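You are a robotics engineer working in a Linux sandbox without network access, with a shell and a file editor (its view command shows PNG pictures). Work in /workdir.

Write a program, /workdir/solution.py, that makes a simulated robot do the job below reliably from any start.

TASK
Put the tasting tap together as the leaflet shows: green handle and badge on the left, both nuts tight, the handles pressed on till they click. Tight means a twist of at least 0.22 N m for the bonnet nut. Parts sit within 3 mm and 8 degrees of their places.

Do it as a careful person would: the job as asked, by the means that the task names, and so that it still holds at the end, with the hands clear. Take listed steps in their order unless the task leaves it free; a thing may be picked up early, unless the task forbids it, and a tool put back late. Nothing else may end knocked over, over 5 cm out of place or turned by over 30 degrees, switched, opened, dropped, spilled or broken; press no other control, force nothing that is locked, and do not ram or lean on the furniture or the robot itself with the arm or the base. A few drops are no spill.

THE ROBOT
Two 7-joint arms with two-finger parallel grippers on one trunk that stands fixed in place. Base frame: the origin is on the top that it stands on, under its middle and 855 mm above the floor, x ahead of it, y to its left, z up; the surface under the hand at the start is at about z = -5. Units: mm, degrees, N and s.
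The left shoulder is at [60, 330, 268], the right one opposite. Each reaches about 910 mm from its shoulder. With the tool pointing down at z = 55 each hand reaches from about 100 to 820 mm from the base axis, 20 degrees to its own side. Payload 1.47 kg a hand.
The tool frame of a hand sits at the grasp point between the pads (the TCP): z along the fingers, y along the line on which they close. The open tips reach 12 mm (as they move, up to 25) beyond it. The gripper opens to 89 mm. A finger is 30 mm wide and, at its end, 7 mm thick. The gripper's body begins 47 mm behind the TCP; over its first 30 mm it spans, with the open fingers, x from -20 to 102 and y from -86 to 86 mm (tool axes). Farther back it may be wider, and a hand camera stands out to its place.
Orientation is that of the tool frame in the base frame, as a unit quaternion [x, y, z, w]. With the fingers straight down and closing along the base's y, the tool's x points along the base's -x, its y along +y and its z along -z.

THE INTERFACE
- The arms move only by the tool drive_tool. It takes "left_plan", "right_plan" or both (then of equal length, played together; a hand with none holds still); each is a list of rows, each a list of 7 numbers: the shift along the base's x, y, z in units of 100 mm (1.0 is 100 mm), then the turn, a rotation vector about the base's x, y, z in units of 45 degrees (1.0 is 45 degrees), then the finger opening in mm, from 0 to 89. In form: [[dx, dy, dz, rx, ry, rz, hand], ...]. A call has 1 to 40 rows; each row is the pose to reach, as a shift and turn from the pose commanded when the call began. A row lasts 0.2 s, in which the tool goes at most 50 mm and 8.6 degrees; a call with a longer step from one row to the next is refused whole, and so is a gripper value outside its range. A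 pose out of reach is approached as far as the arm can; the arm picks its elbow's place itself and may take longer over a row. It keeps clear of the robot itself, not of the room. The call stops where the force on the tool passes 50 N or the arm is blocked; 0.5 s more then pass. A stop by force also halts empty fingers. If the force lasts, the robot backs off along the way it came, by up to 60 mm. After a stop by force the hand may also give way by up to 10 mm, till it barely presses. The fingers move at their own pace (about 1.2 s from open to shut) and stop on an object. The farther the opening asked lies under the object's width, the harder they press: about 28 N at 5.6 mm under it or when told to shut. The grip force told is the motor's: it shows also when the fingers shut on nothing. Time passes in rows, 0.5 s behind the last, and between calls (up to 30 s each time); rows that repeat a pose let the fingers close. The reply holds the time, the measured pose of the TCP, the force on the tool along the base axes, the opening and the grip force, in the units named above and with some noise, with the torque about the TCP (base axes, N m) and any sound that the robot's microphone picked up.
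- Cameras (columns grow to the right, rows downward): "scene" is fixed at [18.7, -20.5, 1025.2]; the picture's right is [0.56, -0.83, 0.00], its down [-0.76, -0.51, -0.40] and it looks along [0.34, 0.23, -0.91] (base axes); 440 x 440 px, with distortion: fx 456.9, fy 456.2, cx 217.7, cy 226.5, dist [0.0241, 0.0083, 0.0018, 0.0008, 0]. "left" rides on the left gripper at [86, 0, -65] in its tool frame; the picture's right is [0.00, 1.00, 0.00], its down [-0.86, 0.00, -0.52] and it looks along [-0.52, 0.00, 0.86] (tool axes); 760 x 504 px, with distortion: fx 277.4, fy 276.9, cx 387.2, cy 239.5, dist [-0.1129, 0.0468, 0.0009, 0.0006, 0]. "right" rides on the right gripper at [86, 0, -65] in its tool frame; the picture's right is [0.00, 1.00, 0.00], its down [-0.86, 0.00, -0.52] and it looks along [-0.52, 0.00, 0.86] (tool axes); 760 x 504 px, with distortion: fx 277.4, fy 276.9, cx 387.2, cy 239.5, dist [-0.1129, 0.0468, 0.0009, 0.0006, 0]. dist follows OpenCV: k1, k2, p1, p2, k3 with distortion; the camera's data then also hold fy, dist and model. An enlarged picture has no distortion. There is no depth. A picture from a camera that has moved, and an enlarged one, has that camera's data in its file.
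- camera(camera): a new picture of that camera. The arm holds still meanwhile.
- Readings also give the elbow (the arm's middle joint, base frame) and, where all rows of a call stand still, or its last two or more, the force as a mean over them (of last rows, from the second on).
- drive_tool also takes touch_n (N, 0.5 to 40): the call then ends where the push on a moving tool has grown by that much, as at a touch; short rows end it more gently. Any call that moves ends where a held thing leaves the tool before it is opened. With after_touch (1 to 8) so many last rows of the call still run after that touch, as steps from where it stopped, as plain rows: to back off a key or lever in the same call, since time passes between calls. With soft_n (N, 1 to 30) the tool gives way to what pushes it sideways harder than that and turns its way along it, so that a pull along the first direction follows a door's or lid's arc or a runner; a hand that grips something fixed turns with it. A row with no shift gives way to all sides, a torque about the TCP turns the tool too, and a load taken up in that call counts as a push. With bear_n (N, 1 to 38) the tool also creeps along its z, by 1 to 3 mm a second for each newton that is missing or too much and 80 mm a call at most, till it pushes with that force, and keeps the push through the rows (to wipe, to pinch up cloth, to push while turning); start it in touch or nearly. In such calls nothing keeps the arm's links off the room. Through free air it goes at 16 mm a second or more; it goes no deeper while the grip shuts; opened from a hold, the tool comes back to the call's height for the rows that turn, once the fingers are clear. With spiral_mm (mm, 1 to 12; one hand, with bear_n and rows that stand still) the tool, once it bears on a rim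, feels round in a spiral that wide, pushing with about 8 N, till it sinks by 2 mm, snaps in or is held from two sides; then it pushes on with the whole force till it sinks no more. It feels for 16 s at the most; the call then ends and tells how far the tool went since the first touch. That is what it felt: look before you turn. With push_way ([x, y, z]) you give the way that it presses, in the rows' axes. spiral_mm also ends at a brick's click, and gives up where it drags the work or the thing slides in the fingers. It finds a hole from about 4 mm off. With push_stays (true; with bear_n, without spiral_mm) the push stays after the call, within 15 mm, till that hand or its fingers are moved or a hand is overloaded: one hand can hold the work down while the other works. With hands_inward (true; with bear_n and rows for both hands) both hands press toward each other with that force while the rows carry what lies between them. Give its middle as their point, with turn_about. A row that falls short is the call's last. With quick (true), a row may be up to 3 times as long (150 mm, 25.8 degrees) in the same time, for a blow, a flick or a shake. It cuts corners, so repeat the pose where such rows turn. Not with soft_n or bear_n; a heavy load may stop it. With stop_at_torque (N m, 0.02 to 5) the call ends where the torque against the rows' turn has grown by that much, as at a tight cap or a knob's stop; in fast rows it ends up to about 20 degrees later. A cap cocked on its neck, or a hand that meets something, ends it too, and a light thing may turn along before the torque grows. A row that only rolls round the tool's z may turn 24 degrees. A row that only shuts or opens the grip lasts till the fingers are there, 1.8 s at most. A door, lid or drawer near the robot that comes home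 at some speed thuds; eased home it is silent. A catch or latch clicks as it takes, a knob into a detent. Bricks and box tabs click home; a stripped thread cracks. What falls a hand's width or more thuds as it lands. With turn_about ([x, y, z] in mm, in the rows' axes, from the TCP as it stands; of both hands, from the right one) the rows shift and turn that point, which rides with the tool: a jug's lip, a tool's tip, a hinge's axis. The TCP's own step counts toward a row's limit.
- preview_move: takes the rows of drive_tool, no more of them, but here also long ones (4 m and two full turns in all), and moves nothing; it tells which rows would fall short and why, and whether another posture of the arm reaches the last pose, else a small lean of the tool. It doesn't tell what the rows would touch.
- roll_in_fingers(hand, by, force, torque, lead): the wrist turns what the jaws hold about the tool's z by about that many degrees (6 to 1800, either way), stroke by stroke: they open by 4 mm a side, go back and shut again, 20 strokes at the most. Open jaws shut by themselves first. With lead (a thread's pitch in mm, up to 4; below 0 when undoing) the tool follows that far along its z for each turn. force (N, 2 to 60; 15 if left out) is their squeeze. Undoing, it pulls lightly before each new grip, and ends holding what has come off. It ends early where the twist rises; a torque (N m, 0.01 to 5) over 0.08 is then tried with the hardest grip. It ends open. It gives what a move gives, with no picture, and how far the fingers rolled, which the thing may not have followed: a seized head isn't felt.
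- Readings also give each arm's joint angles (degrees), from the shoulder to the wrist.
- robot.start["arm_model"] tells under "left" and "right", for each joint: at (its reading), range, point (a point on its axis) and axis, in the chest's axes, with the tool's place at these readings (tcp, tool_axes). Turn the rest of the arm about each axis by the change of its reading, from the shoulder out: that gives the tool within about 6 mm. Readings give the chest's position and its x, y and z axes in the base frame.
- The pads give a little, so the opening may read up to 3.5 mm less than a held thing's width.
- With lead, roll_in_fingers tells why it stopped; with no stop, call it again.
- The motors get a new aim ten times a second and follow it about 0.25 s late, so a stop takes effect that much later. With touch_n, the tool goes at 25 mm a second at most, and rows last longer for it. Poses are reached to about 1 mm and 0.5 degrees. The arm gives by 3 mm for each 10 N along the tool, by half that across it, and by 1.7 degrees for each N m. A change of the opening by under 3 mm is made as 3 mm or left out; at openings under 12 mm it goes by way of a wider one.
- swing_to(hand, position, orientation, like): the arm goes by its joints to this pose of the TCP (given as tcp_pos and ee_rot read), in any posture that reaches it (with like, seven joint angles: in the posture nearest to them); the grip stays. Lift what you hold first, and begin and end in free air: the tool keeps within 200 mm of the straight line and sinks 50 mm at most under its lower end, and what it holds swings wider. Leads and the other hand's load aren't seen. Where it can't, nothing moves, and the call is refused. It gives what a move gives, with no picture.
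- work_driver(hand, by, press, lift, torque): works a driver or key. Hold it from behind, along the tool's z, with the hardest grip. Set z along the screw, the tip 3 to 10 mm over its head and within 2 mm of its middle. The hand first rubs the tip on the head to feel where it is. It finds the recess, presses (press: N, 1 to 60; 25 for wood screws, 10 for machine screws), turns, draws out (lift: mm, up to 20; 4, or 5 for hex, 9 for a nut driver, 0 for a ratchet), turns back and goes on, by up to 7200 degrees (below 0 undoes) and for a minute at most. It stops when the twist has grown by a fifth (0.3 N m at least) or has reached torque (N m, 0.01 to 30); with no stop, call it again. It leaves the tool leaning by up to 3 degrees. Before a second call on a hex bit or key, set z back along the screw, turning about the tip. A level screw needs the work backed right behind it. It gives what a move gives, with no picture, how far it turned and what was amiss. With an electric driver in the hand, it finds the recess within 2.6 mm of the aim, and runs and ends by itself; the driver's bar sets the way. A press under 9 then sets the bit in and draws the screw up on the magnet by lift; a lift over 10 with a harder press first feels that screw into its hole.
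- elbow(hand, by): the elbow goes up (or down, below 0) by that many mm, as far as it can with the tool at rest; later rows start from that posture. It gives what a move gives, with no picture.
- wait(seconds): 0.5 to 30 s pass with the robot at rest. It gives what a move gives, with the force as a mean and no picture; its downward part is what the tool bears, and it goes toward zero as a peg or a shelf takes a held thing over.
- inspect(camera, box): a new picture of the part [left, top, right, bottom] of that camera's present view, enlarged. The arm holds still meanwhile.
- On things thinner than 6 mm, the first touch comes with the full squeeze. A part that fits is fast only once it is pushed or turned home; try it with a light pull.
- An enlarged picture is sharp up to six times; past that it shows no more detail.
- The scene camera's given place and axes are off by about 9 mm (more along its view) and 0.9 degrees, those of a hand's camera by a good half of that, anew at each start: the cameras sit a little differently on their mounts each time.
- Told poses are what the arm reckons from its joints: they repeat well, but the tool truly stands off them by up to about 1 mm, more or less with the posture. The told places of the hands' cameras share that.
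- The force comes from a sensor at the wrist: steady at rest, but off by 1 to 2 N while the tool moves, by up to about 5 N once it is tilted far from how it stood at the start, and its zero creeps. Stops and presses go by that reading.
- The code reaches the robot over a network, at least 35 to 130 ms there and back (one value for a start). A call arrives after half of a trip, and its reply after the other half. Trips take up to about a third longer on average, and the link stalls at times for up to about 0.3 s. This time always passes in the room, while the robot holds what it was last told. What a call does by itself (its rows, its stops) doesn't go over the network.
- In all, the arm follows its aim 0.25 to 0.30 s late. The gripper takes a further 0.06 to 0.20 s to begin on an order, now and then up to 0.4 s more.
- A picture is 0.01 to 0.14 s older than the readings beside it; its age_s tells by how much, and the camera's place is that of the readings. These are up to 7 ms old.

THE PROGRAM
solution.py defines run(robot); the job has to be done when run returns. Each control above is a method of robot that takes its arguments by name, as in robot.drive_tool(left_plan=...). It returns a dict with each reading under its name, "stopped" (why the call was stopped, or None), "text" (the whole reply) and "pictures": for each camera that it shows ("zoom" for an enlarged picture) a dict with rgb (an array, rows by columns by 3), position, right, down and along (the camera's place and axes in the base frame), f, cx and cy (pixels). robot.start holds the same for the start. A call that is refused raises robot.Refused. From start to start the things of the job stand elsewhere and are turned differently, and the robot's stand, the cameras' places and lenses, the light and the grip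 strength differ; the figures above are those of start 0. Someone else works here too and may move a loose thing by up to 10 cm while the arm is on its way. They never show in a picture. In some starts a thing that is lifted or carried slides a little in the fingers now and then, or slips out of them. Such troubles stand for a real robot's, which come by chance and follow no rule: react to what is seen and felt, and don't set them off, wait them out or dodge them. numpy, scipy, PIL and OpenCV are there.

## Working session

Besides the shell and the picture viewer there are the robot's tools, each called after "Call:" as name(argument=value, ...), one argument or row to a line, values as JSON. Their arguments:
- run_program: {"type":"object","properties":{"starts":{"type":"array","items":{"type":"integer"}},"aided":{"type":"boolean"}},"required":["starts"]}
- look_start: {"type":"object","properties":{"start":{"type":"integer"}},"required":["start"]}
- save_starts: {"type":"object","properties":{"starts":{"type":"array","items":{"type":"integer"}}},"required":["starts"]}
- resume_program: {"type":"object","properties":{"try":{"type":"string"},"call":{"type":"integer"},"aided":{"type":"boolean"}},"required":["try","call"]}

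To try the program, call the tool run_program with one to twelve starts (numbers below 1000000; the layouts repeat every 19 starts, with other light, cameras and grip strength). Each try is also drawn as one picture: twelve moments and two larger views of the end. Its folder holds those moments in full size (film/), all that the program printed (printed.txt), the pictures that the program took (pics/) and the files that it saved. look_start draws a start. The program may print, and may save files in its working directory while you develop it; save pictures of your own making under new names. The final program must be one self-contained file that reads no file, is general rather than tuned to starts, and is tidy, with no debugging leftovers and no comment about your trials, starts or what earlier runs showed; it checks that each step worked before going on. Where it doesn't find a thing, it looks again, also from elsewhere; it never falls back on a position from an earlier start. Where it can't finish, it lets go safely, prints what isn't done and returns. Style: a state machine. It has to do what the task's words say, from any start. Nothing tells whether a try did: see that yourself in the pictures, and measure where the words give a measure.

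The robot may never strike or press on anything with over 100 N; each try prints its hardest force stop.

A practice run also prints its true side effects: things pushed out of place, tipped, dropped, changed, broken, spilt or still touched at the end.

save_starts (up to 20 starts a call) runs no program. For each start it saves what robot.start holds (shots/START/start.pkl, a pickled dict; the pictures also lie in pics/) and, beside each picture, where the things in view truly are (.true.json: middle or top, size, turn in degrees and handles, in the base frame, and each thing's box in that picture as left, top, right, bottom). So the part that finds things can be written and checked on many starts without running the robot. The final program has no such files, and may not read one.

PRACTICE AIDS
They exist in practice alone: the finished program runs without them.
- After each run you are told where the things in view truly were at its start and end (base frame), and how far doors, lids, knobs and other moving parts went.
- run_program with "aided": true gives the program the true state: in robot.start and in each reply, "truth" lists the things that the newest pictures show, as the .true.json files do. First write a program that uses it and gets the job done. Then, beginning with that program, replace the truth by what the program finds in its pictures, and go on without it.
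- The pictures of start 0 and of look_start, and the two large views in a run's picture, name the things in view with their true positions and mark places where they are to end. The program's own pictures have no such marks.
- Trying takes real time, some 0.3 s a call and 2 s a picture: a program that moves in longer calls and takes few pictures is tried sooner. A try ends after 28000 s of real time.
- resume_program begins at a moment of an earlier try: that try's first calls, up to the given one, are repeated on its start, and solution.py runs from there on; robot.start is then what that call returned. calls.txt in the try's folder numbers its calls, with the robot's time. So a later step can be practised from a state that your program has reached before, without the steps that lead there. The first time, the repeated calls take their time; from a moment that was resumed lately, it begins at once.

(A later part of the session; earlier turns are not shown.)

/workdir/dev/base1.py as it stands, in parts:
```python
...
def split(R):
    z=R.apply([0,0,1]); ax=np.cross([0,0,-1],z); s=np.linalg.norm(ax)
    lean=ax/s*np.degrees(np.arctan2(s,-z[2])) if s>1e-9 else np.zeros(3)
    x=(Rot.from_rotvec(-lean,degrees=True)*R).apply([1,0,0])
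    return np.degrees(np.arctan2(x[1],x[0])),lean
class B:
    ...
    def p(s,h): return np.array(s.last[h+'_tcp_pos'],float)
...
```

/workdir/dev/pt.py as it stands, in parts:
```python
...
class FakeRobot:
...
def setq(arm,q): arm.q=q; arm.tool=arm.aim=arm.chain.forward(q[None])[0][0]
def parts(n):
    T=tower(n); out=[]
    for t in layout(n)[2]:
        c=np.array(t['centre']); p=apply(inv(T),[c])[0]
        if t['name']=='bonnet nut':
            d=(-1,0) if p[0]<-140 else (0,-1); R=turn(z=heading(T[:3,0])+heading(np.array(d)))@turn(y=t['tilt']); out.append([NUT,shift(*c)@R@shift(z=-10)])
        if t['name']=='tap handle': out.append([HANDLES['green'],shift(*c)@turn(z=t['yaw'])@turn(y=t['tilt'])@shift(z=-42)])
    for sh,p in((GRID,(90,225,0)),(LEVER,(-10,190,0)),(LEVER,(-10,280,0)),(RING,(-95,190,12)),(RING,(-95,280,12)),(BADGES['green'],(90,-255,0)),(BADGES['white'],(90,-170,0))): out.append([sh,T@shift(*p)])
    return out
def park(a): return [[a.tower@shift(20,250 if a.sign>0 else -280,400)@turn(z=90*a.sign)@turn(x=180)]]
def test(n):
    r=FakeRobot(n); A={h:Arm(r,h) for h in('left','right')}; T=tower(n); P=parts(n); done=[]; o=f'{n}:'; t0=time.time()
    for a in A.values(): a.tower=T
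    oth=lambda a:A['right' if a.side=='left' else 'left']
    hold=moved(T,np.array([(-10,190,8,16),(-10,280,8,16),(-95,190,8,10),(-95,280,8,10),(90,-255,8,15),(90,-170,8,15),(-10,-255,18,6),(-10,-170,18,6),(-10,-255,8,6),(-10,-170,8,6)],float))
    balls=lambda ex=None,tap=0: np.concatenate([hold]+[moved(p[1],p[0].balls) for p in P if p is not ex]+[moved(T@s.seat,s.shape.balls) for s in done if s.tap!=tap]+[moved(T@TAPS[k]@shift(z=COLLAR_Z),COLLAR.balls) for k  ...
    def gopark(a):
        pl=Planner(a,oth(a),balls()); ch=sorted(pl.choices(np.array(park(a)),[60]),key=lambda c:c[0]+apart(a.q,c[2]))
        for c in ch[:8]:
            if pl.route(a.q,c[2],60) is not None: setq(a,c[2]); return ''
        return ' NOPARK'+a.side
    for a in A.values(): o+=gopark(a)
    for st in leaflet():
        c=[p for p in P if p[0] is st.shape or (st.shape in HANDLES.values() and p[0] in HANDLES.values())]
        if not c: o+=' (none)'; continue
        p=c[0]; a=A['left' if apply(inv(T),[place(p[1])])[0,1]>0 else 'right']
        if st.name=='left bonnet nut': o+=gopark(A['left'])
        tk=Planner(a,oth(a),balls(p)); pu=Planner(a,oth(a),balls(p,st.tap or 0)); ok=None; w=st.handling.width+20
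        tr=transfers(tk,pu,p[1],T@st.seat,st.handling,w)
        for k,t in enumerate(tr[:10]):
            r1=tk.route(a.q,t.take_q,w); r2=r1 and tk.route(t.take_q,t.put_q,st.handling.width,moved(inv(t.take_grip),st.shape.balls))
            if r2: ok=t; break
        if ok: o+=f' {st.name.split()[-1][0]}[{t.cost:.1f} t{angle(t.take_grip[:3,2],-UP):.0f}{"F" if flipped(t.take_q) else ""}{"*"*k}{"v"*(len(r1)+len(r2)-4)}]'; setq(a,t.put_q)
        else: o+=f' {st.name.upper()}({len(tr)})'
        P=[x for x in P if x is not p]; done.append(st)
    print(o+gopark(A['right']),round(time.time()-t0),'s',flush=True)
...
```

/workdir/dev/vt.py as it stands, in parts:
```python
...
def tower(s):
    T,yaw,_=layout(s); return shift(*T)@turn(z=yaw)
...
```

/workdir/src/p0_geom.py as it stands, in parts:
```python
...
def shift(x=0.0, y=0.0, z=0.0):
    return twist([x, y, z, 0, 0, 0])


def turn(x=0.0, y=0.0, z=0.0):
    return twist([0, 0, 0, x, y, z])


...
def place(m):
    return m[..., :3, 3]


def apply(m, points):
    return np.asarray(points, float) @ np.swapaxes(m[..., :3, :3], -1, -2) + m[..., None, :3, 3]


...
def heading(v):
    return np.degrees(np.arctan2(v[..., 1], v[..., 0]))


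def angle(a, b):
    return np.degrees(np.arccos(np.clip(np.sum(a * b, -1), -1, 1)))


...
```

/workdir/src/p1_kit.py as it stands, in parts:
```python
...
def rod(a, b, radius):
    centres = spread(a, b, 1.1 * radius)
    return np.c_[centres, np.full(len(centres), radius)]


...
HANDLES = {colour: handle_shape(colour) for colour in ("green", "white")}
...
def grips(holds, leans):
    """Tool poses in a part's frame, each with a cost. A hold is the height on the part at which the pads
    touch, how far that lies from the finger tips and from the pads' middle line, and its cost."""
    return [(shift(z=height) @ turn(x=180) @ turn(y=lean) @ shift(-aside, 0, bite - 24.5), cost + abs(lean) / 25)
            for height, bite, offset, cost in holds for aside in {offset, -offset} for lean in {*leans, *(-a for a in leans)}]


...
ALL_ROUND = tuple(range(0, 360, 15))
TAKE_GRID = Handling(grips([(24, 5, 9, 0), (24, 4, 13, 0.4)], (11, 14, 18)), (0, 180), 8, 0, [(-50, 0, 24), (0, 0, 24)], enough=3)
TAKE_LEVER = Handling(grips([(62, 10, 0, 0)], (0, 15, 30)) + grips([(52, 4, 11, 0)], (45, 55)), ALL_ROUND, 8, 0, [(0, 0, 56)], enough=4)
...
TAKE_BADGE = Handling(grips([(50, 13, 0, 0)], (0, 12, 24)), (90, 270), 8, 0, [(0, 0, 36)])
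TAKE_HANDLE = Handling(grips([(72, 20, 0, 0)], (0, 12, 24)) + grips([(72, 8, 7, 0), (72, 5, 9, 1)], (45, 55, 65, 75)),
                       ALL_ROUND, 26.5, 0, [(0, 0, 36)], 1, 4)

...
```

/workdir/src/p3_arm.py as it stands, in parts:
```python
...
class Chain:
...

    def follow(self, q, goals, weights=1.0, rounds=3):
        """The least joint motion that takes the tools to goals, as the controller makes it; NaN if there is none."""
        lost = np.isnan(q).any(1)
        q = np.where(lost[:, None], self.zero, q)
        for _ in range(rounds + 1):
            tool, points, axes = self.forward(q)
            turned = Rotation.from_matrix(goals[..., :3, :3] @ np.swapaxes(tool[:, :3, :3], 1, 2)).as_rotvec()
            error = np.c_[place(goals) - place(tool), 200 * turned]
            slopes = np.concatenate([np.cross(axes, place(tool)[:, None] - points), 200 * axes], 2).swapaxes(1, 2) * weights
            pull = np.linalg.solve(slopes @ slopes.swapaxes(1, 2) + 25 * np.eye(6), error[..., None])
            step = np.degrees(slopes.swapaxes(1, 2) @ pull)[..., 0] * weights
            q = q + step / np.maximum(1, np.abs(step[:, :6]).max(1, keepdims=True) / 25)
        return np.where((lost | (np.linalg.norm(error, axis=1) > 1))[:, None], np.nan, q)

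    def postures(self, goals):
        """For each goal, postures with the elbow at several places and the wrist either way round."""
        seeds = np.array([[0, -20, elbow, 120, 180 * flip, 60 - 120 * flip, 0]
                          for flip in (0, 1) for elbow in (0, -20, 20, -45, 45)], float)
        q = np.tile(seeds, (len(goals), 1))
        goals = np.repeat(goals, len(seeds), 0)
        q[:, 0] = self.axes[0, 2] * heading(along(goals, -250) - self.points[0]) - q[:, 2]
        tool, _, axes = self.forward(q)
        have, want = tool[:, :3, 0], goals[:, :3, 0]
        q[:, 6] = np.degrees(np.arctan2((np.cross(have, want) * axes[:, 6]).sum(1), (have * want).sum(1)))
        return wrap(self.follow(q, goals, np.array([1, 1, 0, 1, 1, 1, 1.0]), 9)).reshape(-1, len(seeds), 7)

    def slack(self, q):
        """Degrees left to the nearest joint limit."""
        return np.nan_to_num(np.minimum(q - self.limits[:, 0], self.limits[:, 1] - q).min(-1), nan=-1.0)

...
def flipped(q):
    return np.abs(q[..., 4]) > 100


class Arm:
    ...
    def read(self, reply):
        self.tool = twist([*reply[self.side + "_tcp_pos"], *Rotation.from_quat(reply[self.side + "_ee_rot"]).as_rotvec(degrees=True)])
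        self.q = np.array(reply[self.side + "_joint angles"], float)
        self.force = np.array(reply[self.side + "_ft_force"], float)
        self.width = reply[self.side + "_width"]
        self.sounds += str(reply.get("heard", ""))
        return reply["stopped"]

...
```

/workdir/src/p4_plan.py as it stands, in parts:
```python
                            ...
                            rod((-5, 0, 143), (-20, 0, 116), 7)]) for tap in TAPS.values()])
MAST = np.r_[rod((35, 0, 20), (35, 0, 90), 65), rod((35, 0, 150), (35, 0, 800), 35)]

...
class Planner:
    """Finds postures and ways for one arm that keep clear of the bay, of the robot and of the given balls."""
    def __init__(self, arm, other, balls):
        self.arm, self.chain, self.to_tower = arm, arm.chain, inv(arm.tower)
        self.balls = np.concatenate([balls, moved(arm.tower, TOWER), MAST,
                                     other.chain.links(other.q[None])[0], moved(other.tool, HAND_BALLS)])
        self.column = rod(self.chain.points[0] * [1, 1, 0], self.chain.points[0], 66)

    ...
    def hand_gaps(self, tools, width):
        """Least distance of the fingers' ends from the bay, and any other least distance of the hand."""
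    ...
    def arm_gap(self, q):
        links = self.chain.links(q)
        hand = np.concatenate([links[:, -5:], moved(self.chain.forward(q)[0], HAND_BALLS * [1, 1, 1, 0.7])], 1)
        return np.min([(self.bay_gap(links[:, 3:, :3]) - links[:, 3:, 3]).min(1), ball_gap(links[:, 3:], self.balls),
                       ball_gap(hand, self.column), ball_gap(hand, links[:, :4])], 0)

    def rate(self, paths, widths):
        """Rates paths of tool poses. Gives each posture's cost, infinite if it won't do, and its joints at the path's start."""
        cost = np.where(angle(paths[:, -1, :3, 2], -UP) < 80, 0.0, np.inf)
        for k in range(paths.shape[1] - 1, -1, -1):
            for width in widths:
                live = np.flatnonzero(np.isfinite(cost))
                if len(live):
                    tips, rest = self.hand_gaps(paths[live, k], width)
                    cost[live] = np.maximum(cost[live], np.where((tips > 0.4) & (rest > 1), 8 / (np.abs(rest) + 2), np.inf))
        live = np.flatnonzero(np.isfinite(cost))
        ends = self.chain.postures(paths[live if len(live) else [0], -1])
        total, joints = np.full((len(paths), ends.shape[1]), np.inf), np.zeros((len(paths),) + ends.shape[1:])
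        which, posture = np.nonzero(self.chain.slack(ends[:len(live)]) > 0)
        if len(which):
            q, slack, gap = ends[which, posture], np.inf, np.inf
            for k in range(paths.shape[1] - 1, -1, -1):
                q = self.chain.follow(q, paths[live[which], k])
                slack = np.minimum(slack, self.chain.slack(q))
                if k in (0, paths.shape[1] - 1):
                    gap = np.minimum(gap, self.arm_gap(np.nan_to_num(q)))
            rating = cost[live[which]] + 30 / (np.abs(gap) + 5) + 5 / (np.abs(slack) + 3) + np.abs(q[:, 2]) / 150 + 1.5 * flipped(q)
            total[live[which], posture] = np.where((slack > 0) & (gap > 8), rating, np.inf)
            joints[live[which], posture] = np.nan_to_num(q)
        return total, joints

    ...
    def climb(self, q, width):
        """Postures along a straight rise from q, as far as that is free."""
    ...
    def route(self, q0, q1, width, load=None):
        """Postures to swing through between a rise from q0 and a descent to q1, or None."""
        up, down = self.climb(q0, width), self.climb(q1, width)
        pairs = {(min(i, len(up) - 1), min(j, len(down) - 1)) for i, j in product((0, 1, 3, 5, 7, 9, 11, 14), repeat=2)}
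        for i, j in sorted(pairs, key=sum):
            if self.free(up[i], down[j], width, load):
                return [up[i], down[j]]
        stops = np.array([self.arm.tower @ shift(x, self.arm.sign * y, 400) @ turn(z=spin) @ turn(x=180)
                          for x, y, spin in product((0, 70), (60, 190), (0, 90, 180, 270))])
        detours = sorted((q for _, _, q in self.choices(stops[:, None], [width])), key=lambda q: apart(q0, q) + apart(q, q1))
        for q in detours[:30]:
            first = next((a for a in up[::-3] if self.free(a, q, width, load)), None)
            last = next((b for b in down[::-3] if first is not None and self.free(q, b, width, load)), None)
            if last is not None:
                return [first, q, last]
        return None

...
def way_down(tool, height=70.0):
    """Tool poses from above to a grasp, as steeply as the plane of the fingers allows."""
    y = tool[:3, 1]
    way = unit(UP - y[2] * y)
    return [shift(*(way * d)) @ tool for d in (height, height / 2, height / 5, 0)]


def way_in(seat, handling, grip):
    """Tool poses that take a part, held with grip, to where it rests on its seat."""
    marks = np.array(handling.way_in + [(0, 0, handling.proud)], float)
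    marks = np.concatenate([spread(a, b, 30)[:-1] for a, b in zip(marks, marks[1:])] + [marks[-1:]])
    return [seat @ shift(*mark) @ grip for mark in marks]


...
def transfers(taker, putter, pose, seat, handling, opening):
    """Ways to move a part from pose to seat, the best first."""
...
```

View /tmp/m1.png

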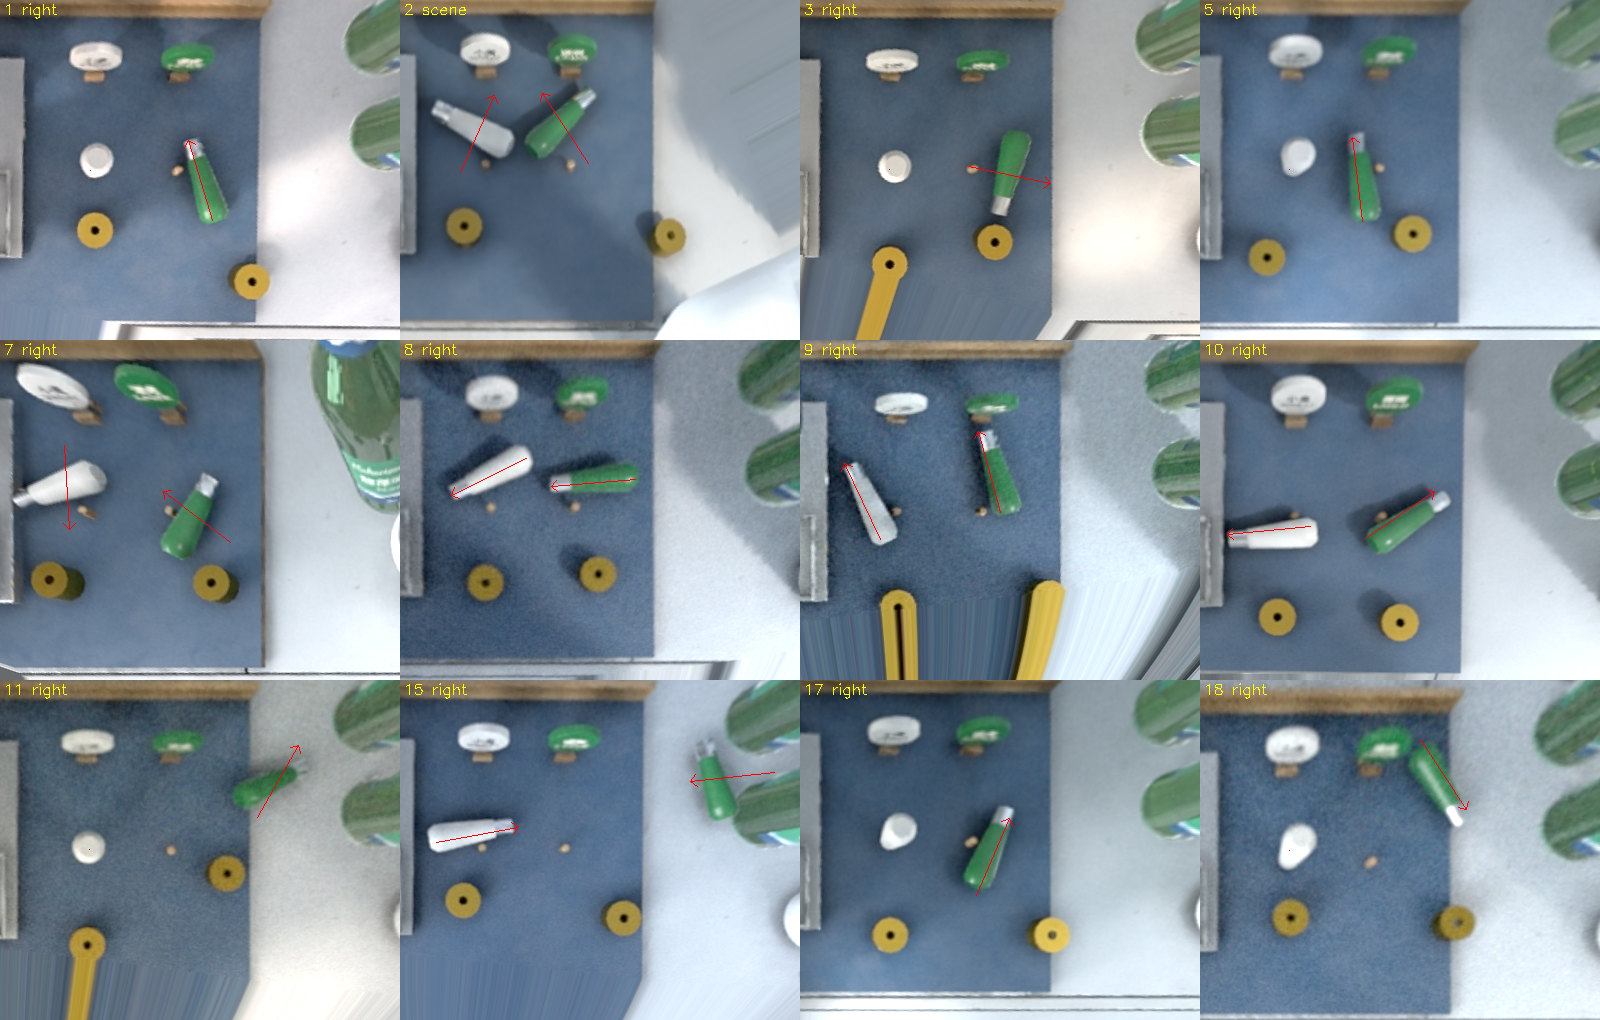

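```bash
cd /workdir/src && python - <<'E'
def sub(f,a,b):
    s=open(f).read(); assert a in s,(f,a); open(f,'w').write(s.replace(a,b))
sub('p3_arm.py','45, 169 ','45, 174 ')
sub('p4_plan.py','self.chain.points[0], 66)','self.chain.points[0], 45)')
sub('p4_plan.py','-UP) < 80','-UP) < 100')
sub('p1_kit.py','''grips([(72, 8, 7, 0), (72, 5, 9, 1)], (45, 55, 65, 75)),
                       ALL_ROUND''','''grips([(72, 7, 8, 0), (55, 5, 9, 1.5)], (45, 58, 72))
                       + grips([(z, 8, 0, abs(z - 70) / 20) for z in (81, 72, 62, 50, 38)], (86,)), ALL_ROUND''')
sub('../dev/pt.py',"shift(*c)@turn(z=t['yaw'])@turn(y=t['tilt'])@shift(z=-42)])","shift(*c)@turn(z=heading(T[:3,0])+(HD[n][int(p[1]>-190)] if t['tilt']>20 else 0))@turn(y=t['tilt'])@shift(z=-42)])")
sub('../dev/pt.py',"[HANDLES['green'],shift","[HANDLES['white' if p[1]>-190 else 'green'],shift")
sub('../dev/pt.py'," or (st.shape in HANDLES.values() and p[0] in HANDLES.values())","")
sub('../dev/pt.py',"def parts(n):","HD={1:(196,),2:(132,241),3:(-12,),5:(187,),7:(155,-72),8:(-84,-62),9:(197,206),10:(123,-85),11:(111,),15:(196,100),17:(156,),18:(31,)}\ndef parts(n):")
sub('../dev/pt.py',"np.concatenate([hold]+","np.concatenate([hold if ex is None or ex[1][2,2]<.9 else hold[np.linalg.norm(hold[:,:2]-place(ex[1])[:2],axis=1)>12]]+")
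sub('../dev/pt.py',"    for a in A.values(): o+=gopark(a)","""    a=A['left']; over=apply(inv(T),[place(a.tool)])[0,1]-250
    for k in range(int(max(over,0)/10)): setq(a,a.chain.follow(a.q[None],shift(*(-10*T[:3,1]))@a.tool)[0])
    for a in A.values(): o+=gopark(a)""")
E
cat > ../dev/sub.py <<'E'
def sub(f,a,b,n=1):
    f=f if f.startswith('/') else '/workdir/src/'+f
    s=open(f).read(); assert s.count(a)>=1,('missing',f,a); assert n==0 or s.count(a)==n,('count',s.count(a),a); open(f,'w').write(s.replace(a,b))
E
cd ../dev; cat > ptall.sh <<'E'
cd /workdir/dev; export OMP_NUM_THREADS=1; (python pt.py 0 1 2 3 4 5 6 7 8 > /tmp/a.txt 2>&1 & python pt.py 9 10 11 12 13 14 15 16 17 18 > /tmp/b.txt 2>&1; wait); cat /tmp/a.txt /tmp/b.txt | sed -E 's/ [a-z]\[[0-4]\.[0-9] t[0-9]+\]/./g'
E
sh ptall.sh
```

```text
0: DRIP GRID(23)....... WHITE BADGE(12).. 33 s
1: DRIP GRID(0)........ h[6.6 t58]. 23 s
2: DRIP GRID(0)..... n[6.1 t45].. h[11.9 t86] h[10.5 t72] 19 s
3: g[6.7 t14]... r[5.1 t20].... h[7.4 t86]. 22 s
4: g[5.5 t14]..... n[5.3 t24].... 25 s
5: g[7.3 t14]........ h[6.8 t58]. 23 s
6: g[6.9 t14].......... 24 s
7: DRIP GRID(4)........ h[7.1 t72] h[8.0 t72] 23 s
8: g[5.0 t14]........ h[8.2 t86] h[6.7 t58] 25 s
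9: DRIP GRID(9)..... n[5.0 t24].. h[11.7 t86] WHITE HANDLE(0) 29 s
10: g[5.2 t14]........ h[12.5 t86] h[10.7 t86] 24 s
11: g[6.7 t14].......... 24 s
12: g[7.2 t14**]..... n[6.3 t45].... 26 s
13: g[5.6 t14]..... n[5.6 t24].... 24 s
14: g[7.0 t11]..... n[5.8 t24].... 24 s
15: g[8.5 t11]... r[5.1 t30].... GREEN HANDLE(0) h[8.2 t86] 21 s
16: g[7.2 t14].......... 23 s
17: g[6.5 t14]........ h[7.0 t45]. 25 s
18: DRIP GRID(0)........ h[8.2 t72]. 22 s
```

```bash
cd /workdir/dev && cat > /tmp/t.py <<'E'
exec(open('/workdir/dev/pt.py').read().split("if __name__")[0])
def setup(n):
    r=FakeRobot(n); a=Arm(r,'left'); b=Arm(r,'right'); T=a.tower=b.tower=tower(n)
    for x in(a,b): setq(x,x.chain.postures(np.array(park(x))[0])[0,0])
    return a,b,T
def show(pl,paths,flip,k=2):
    res=[];ch=pl.chain
    for P in paths:
        P=np.array(P); tips,rest=pl.hand_gaps(P,22)
        if rest.min()<1: continue
        q=ch.postures(P[-1:])[0]; sl=gap=99
        for i in range(len(P)-1,-1,-1): q=ch.follow(q,P[i]); sl=np.minimum(sl,ch.slack(q)); gap=np.minimum(gap,pl.arm_gap(np.nan_to_num(q)))
        for j in range(len(q)):
            if not np.isnan(q[j,0]) and flipped(q[j])==flip: res.append((round(min(sl[j],gap[j]-8),1),round(sl[j]),round(gap[j]),round(rest.min()),np.round(q[j]).astype(int).tolist(),len(pl.climb(q[j],8)),np.round(pl.climb(q[j],8)[-1]).astype(int).tolist()))
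    [print('    ',*x) for x in sorted(res,reverse=True)[:k*3:3]]
for n in (0,1,2,7,9):
    a,b,T=setup(n); pl=Planner(a,b,np.zeros((0,4)))
    G=[turn(z=sp)@g for g,_ in TAKE_GRID.grips for sp in(0,180)]; G=[g for g in G if g[0,2]>0 and g[0,3]<-8 and abs(angle(g[:3,2],-UP)-14)<1]
    for flip in (0,1):
        print(n,flip,'take'); show(pl,[way_down(T@shift(90,225)@g) for g in G],flip); print('  put'); show(pl,[way_in(T@TRAY,TAKE_GRID,g) for g in G],flip)
E
python /tmp/t.py
```

```text
0 0 take
     12.5 12 67 43 [-48, -21, 40, 159, 34, 27, 147] 12 [-52, -34, 24, 112, 20, 87, 155]
     12.1 12 68 34 [-29, -18, 19, 160, 18, 24, -22] 12 [-32, -31, 12, 113, 10, 84, -17]
  put
     -3.1 -3 11 3 [75, -44, -35, 177, -53, 45, -90] 1 [75, -44, -35, 177, -53, 45, -90]
     -3.5 -4 9 6 [76, -45, -35, 178, -52, 46, 91] 1 [76, -45, -35, 178, -52, 46, 91]
0 1 take
     12.8 13 21 43 [41, 9, -62, 130, -158, -34, -32] 2 [49, 5, -66, 127, -167, -38, -22]
     11.0 11 21 38 [42, 8, -62, 131, -160, -33, 149] 2 [50, 3, -66, 128, -170, -37, 160]
  put
     17.2 17 58 7 [78, -7, -12, 154, 151, -31, 94] 12 [82, -23, -15, 109, 161, -89, 71]
     16.6 17 55 2 [77, -6, -12, 153, 151, -31, -87] 12 [81, -23, -16, 108, 161, -89, -110]
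1 0 take
     7.3 7 67 43 [-47, -31, 40, 164, 39, 31, 149] 12 [-54, -41, 22, 116, 20, 90, 157]
     6.8 7 67 38 [-47, -32, 40, 165, 40, 32, -32] 12 [-54, -41, 22, 116, 20, 90, -23]
  put
     -2.8 -3 42 3 [26, -44, 43, 177, 26, 36, -129] 1 [26, -44, 43, 177, 26, 36, -129]
     -3.0 -3 40 6 [27, -45, 43, 177, 26, 37, 52] 1 [27, -45, 43, 177, 26, 37, 52]
1 1 take
     -6.9 -7 35 43 [-14, -2, 0, 137, -178, -31, -6] 1 [-14, -2, 0, 137, -178, -31, -6]
     -6.9 -7 34 34 [-14, -1, -1, 136, -178, -31, 174] 1 [-14, -1, -1, 136, -178, -31, 174]
  put
     16.7 17 52 7 [82, -4, -13, 151, 153, -33, 102] 12 [85, -20, -16, 106, 161, -91, 80]
     16.4 16 55 2 [81, -4, -13, 150, 153, -33, -79] 12 [84, -20, -16, 106, 161, -90, -101]
2 0 take
     3.7 4 67 43 [-28, -37, 40, 168, 39, 33, 157] 12 [-36, -45, 20, 118, 19, 91, 164]
     3.1 3 67 38 [-28, -38, 40, 169, 40, 34, -23] 12 [-36, -45, 20, 118, 19, 91, -17]
  put
     -7.3 3 1 3 [68, -27, 4, 171, -21, 34, -90] 1 [68, -27, 4, 171, -21, 34, -90]
     -8.5 3 -1 6 [69, -28, 4, 171, -21, 34, 90] 1 [69, -28, 4, 171, -21, 34, 90]
2 1 take
     -6.5 -7 6 43 [4, -6, 0, 141, 178, -30, 7] 1 [4, -6, 0, 141, 178, -30, 7]
     -6.6 -7 6 34 [4, -5, 0, 140, 178, -30, -173] 1 [4, -5, 0, 140, 178, -30, -173]
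  put
     -27.1 2 -19 3 [127, 4, -46, 143, 160, -34, 99] 1 [127, 4, -46, 143, 160, -34, 99]
     -32.0 13 -24 2 [98, 3, -16, 144, 156, -35, -77] 1 [98, 3, -16, 144, 156, -35, -77]
7 0 take
     8.4 8 60 43 [-57, -29, 41, 164, 43, 32, 136] 12 [-63, -41, 22, 116, 22, 90, 147]
     7.8 8 61 38 [-57, -31, 41, 165, 44, 32, -45] 12 [-64, -41, 22, 117, 22, 90, -34]
  put
     -27.7 -10 -20 3 [71, -59, -32, 184, -51, 55, -87] 1 [71, -59, -32, 184, -51, 55, -87]
     -28.9 -10 -21 6 [72, -61, -32, 184, -50, 56, 93] 1 [72, -61, -32, 184, -50, 56, 93]
7 1 take
     -1.2 -1 29 43 [-24, -1, -2, 137, -172, -30, -23] 1 [-24, -1, -2, 137, -172, -30, -23]
     -1.3 -1 29 34 [-23, 0, -2, 136, -172, -31, 157] 1 [-23, 0, -2, 136, -172, -31, 157]
  put
     14.3 14 55 3 [59, -11, 7, 160, 155, -30, 97] 12 [64, -28, -4, 114, 165, -89, 70]
     14.0 14 58 6 [60, -12, 7, 160, 155, -31, -82] 12 [65, -28, -4, 114, 165, -90, -109]
9 0 take
     16.6 17 30 34 [32, -14, -20, 155, -14, 24, 18] 12 [34, -26, -14, 108, -9, 83, 14]
     16.6 17 25 34 [-26, -17, 44, 155, 22, 26, -9] 12 [-27, -30, 28, 108, 15, 85, -8]
  put
     -4.2 14 4 3 [101, -19, -38, 160, -43, 35, -87] 1 [101, -19, -38, 160, -43, 35, -87]
     -6.4 13 2 7 [102, -19, -37, 161, -44, 35, -86] 1 [102, -19, -37, 161, -44, 35, -86]
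9 1 take
     11.9 12 30 43 [65, 14, -59, 124, -159, -35, -14] 3 [75, 8, -66, 119, -170, -44, -3]
     3.9 4 31 38 [66, 14, -59, 125, -160, -35, 167] 1 [66, 14, -59, 125, -160, -35, 167]
  put
     9.9 13 18 3 [74, 9, 3, 133, 156, -35, 88] 12 [70, -3, 1, 89, 167, -88, 64]
     7.1 21 15 2 [54, 10, 24, 134, 150, -36, -85] 12 [47, -3, 23, 89, 169, -87, -118]
```

```bash
cd /workdir/dev && python - <<'E'
from sub import sub
sub('p3_arm.py','''        seeds = np.array([[0, -20, elbow, 120, 180 * flip, 60 - 120 * flip, 0]
                          for flip in (0, 1) for elbow in (0, -20, 20, -45, 45)], float)
        q = np.tile(seeds, (len(goals), 1))
''','''        seeds = np.array([[0, -20, elbow, 120, 0, 60, 0] for elbow in (0, -20, 20, -42, 42, -65, 65)]
                         + [[0, -20, elbow, 120, wrist, -50, 0] for elbow in (-50, 50) for wrist in (-160, -148, 148, 160)], float)
        q = np.tile(seeds, (len(goals), 1))
        free = np.where(flipped(q)[:, None], [1, 1, 1, 1, 0, 1, 1], [1, 1, 0, 1, 1, 1, 1])
''')
sub('p3_arm.py','np.array([1, 1, 0, 1, 1, 1, 1.0]), 9)','free, 10)')
sub('p3_arm.py','weights=1.0','free=np.ones((1, 7))')
sub('p3_arm.py','.swapaxes(1, 2) * weights','.swapaxes(1, 2) * free[:, None]')
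sub('p3_arm.py','[..., 0] * weights','[..., 0]')
sub('p4_plan.py','rod((35, 0, 150), (35, 0, 800), 35)','rod((35, 0, 150), (35, 0, 800), 25)')
sub('p4_plan.py','''        stops = np.array([self.arm.tower @ shift(x, self.arm.sign * y, 400) @ turn(z=spin) @ turn(x=180)
                          for x, y, spin in product((0, 70), (60, 190), (0, 90, 180, 270))])
''','''        stops = np.array([self.arm.tower @ shift(x, self.arm.sign * y, z) @ turn(z=spin) @ turn(x=180)
                          for x, y, z, spin in product((-40, 70), (60, 200), (300, 410), (0, 90, 180, 270))])
''')
sub('p4_plan.py','detours[:30]','detours[:40]')
sub('p1_kit.py','(-50, 0, 24)','(-46, 0, 24)')
sub('/workdir/dev/pt.py',"        tr=transfers(tk,pu,p[1],T@st.seat,st.handling,w)\n","""        tr=transfers(tk,pu,p[1],T@st.seat,st.handling,w)
        if not tr or tr[0].cost>8: w-=11; tr=transfers(tk,pu,p[1],T@st.seat,st.handling,w); o+=' -'
""")
E
sh ptall.sh
```

```text
0: - DRIP GRID(24)....... WHITE BADGE(12).. 44 s
1: g[7.8 t11]........ h[6.5 t58]. 34 s
2: - g[11.0 t14Fv] l[4.3 t15v].... n[5.9 t45].. - h[10.3 t72] - h[10.8 t72] 33 s
3: g[6.4 t14]... r[5.1 t20].... h[7.4 t86]. 33 s
4: g[5.5 t14]..... n[5.3 t24].... 35 s
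5: g[6.6 t14]........ h[6.9 t58]. 32 s
6: g[6.4 t14].......... 33 s
7: - DRIP GRID(6)........ h[7.1 t72] - h[7.7 t72] 32 s
8: g[5.0 t14]........ - h[8.2 t86] h[6.7 t58] 34 s
9: g[7.4 t11*]........ - h[10.9 t86] - WHITE HANDLE(0) 35 s
10: g[5.2 t14]........ - h[12.3 t86] - h[10.8 t86v] 35 s
11: g[6.5 t14].......... 35 s
12: g[6.1 t14]..... n[6.3 t45].... 35 s
13: g[5.2 t14]..... n[5.4 t12].... 34 s
14: g[6.2 t14]..... n[5.8 t24].... 32 s
15: g[7.5 t14]... r[5.1 t30].... - GREEN HANDLE(0) - h[8.2 t86] 30 s
16: g[6.5 t14].......... 33 s
17: g[6.3 t14]........ h[7.0 t45]. 34 s
18: g[7.4 t14]........ - h[8.1 t72]. 29 s
```

```bash
cd /workdir/dev && cat > /tmp/t.py <<'E'
src=open('/workdir/dev/pt.py').read().split("if __name__")[0]
src=src.replace("            if r2: ok=t; break","""            if r2: ok=t; break
            print(st.name,round(t.cost,1),np.round(a.q).astype(int),np.round(t.take_q).astype(int),np.round(t.put_q).astype(int),r1 is not None,len(tk.climb(t.take_q,8)),len(tk.climb(t.put_q,8)))""")
exec(src); test(0); test(7)
E
python /tmp/t.py | cut -c1-170
```

```text
drip grid 11.2 [-17 -30   0 115   0  94  76] [  27    6  -45  130 -166  -33  -24] [ -26  -29   66  154 -147  -32   16] False 1 12
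drip grid 11.4 [-17 -30   0 115   0  94  76] [  31   10  -49  127 -163  -37  -27] [ -30  -26   68  152 -148  -34   15] False 2 12
drip grid 11.4 [-17 -30   0 115   0  94  76] [  27    6  -45  130 -166  -33  -24] [ -21  -23   65  153 -158  -29   30] False 1 12
drip grid 11.5 [-17 -30   0 115   0  94  76] [  26    7  -44  129 -165  -33  -25] [ -27  -28   67  154 -147  -32   16] False 1 12
drip grid 11.6 [-17 -30   0 115   0  94  76] [  31   10  -49  127 -163  -37  -27] [ -24  -20   67  151 -160  -31   29] False 2 12
drip grid 11.7 [-17 -30   0 115   0  94  76] [-71  10  64 129 165 -33   7] [ 27  -7  33 152 161 -29  79] False 1 2
drip grid 11.9 [-17 -30   0 115   0  94  76] [ 107   -9 -114  130  166  -33    6] [118 -11 -49 155 139 -34 107] False 1 10
drip grid 11.9 [-17 -30   0 115   0  94  76] [-149  -10  131  127 -163  -37  -27] [ -30  -26   68  152 -148  -34   15] False 2 12
drip grid 11.9 [-17 -30   0 115   0  94  76] [   7    5  -23  129 -171  -32  -19] [ -27  -28   67  154 -147  -32   16] False 1 12
drip grid 12.0 [-17 -30   0 115   0  94  76] [  12    8  -28  127 -170  -36  -19] [ -24  -20   67  151 -160  -31   29] False 1 12
white badge 3.6 [ 46  38  20  55 -12  89 148] [ 41  15   0 113   0  51 127] [ 54  25   0  74   0  82 140] False 12 4
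white badge 3.8 [ 46  38  20  55 -12  89 148] [ 20  17  22 113  -8  52 133] [ 54  25   0  74   0  82 140] False 12 4
white badge 3.8 [ 46  38  20  55 -12  89 148] [ 20  17  22 113  -8  52 133] [ 39  26  20  74  -9  82 145] False 12 4
white badge 3.9 [ 46  38  20  55 -12  89 148] [ 39  12  -1 121  15  42 113] [ 51  16   0  89   9  66 134] False 12 6
white badge 4.0 [ 46  38  20  55 -12  89 148] [ -3  22  47 113 -20  54 141] [ 39  26  20  74  -9  82 145] False 12 4
white badge 4.1 [ 46  38  20  55 -12  89 148] [ 17  12  21 121   8  41 118] [ 51  16   0  89   9  66 134] False 12 6
white badge 4.2 [ 46  38  20  55 -12  89 148] [ 39  12  -1 121  15  42 113] [ 16  20  42  89  -7  66 144] False 12 6
white badge 4.3 [ 46  38  20  55 -12  89 148] [ 60  13 -24 120  22  43 108] [ 68  17 -20  89  15  67 130] False 12 6
white badge 4.5 [ 46  38  20  55 -12  89 148] [ 38  10  -3 126  36  37  93] [ 48  10   0 101  21  54 124] False 12 6
white badge 4.7 [ 46  38  20  55 -12  89 148] [ 16  10  19 126  31  35  97] [ 48  10   0 101  21  54 124] False 12 6
0: - DRIP GRID(24) l[2.3 t0] l[3.0 t0] r[3.7 t20] r[3.9 t20] n[3.7 t12] n[3.2 t0] b[4.0 t0] WHITE BADGE(12) h[3.6 t12] h[2.4 t0] 42 s
drip grid 12.5 [-29 -35   0 120   0  95  71] [  26    3  -53  134 -171  -34  -24] [ -16  -26   56  159 -154  -32   26] False 1 12
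drip grid 12.5 [-29 -35   0 120   0  95  71] [  26    3  -53  134 -171  -34  -24] [ -23  -32   58  160 -144  -35   13] False 1 11
drip grid 12.9 [-29 -35   0 120   0  95  71] [ 81  -8 -99 134 169 -34  -2] [104 -15 -37 160 144 -35 108] False 1 10
drip grid 14.2 [-29 -35   0 120   0  95  71] [  26    3  -53  134 -171  -34  156] [ -16  -26   56  159 -154  -32 -154] False 1 12
drip grid 14.7 [-29 -35   0 120   0  95  71] [ 81  -8 -99 134 169 -34  -2] [ -23  -32   58  160 -144  -35   13] False 1 11
drip grid 15.1 [-29 -35   0 120   0  95  71] [  26    3  -53  134 -171  -34  156] [ -23  -32   58  160 -144  -35 -167] False 1 11
7: - DRIP GRID(6) l[2.8 t15] l[3.3 t0] r[4.2 t30] r[4.2 t20] n[3.7 t12] n[3.7 t0] b[4.3 t12] b[4.2 t0] h[7.1 t72] - h[7.7 t72] 31 s
```

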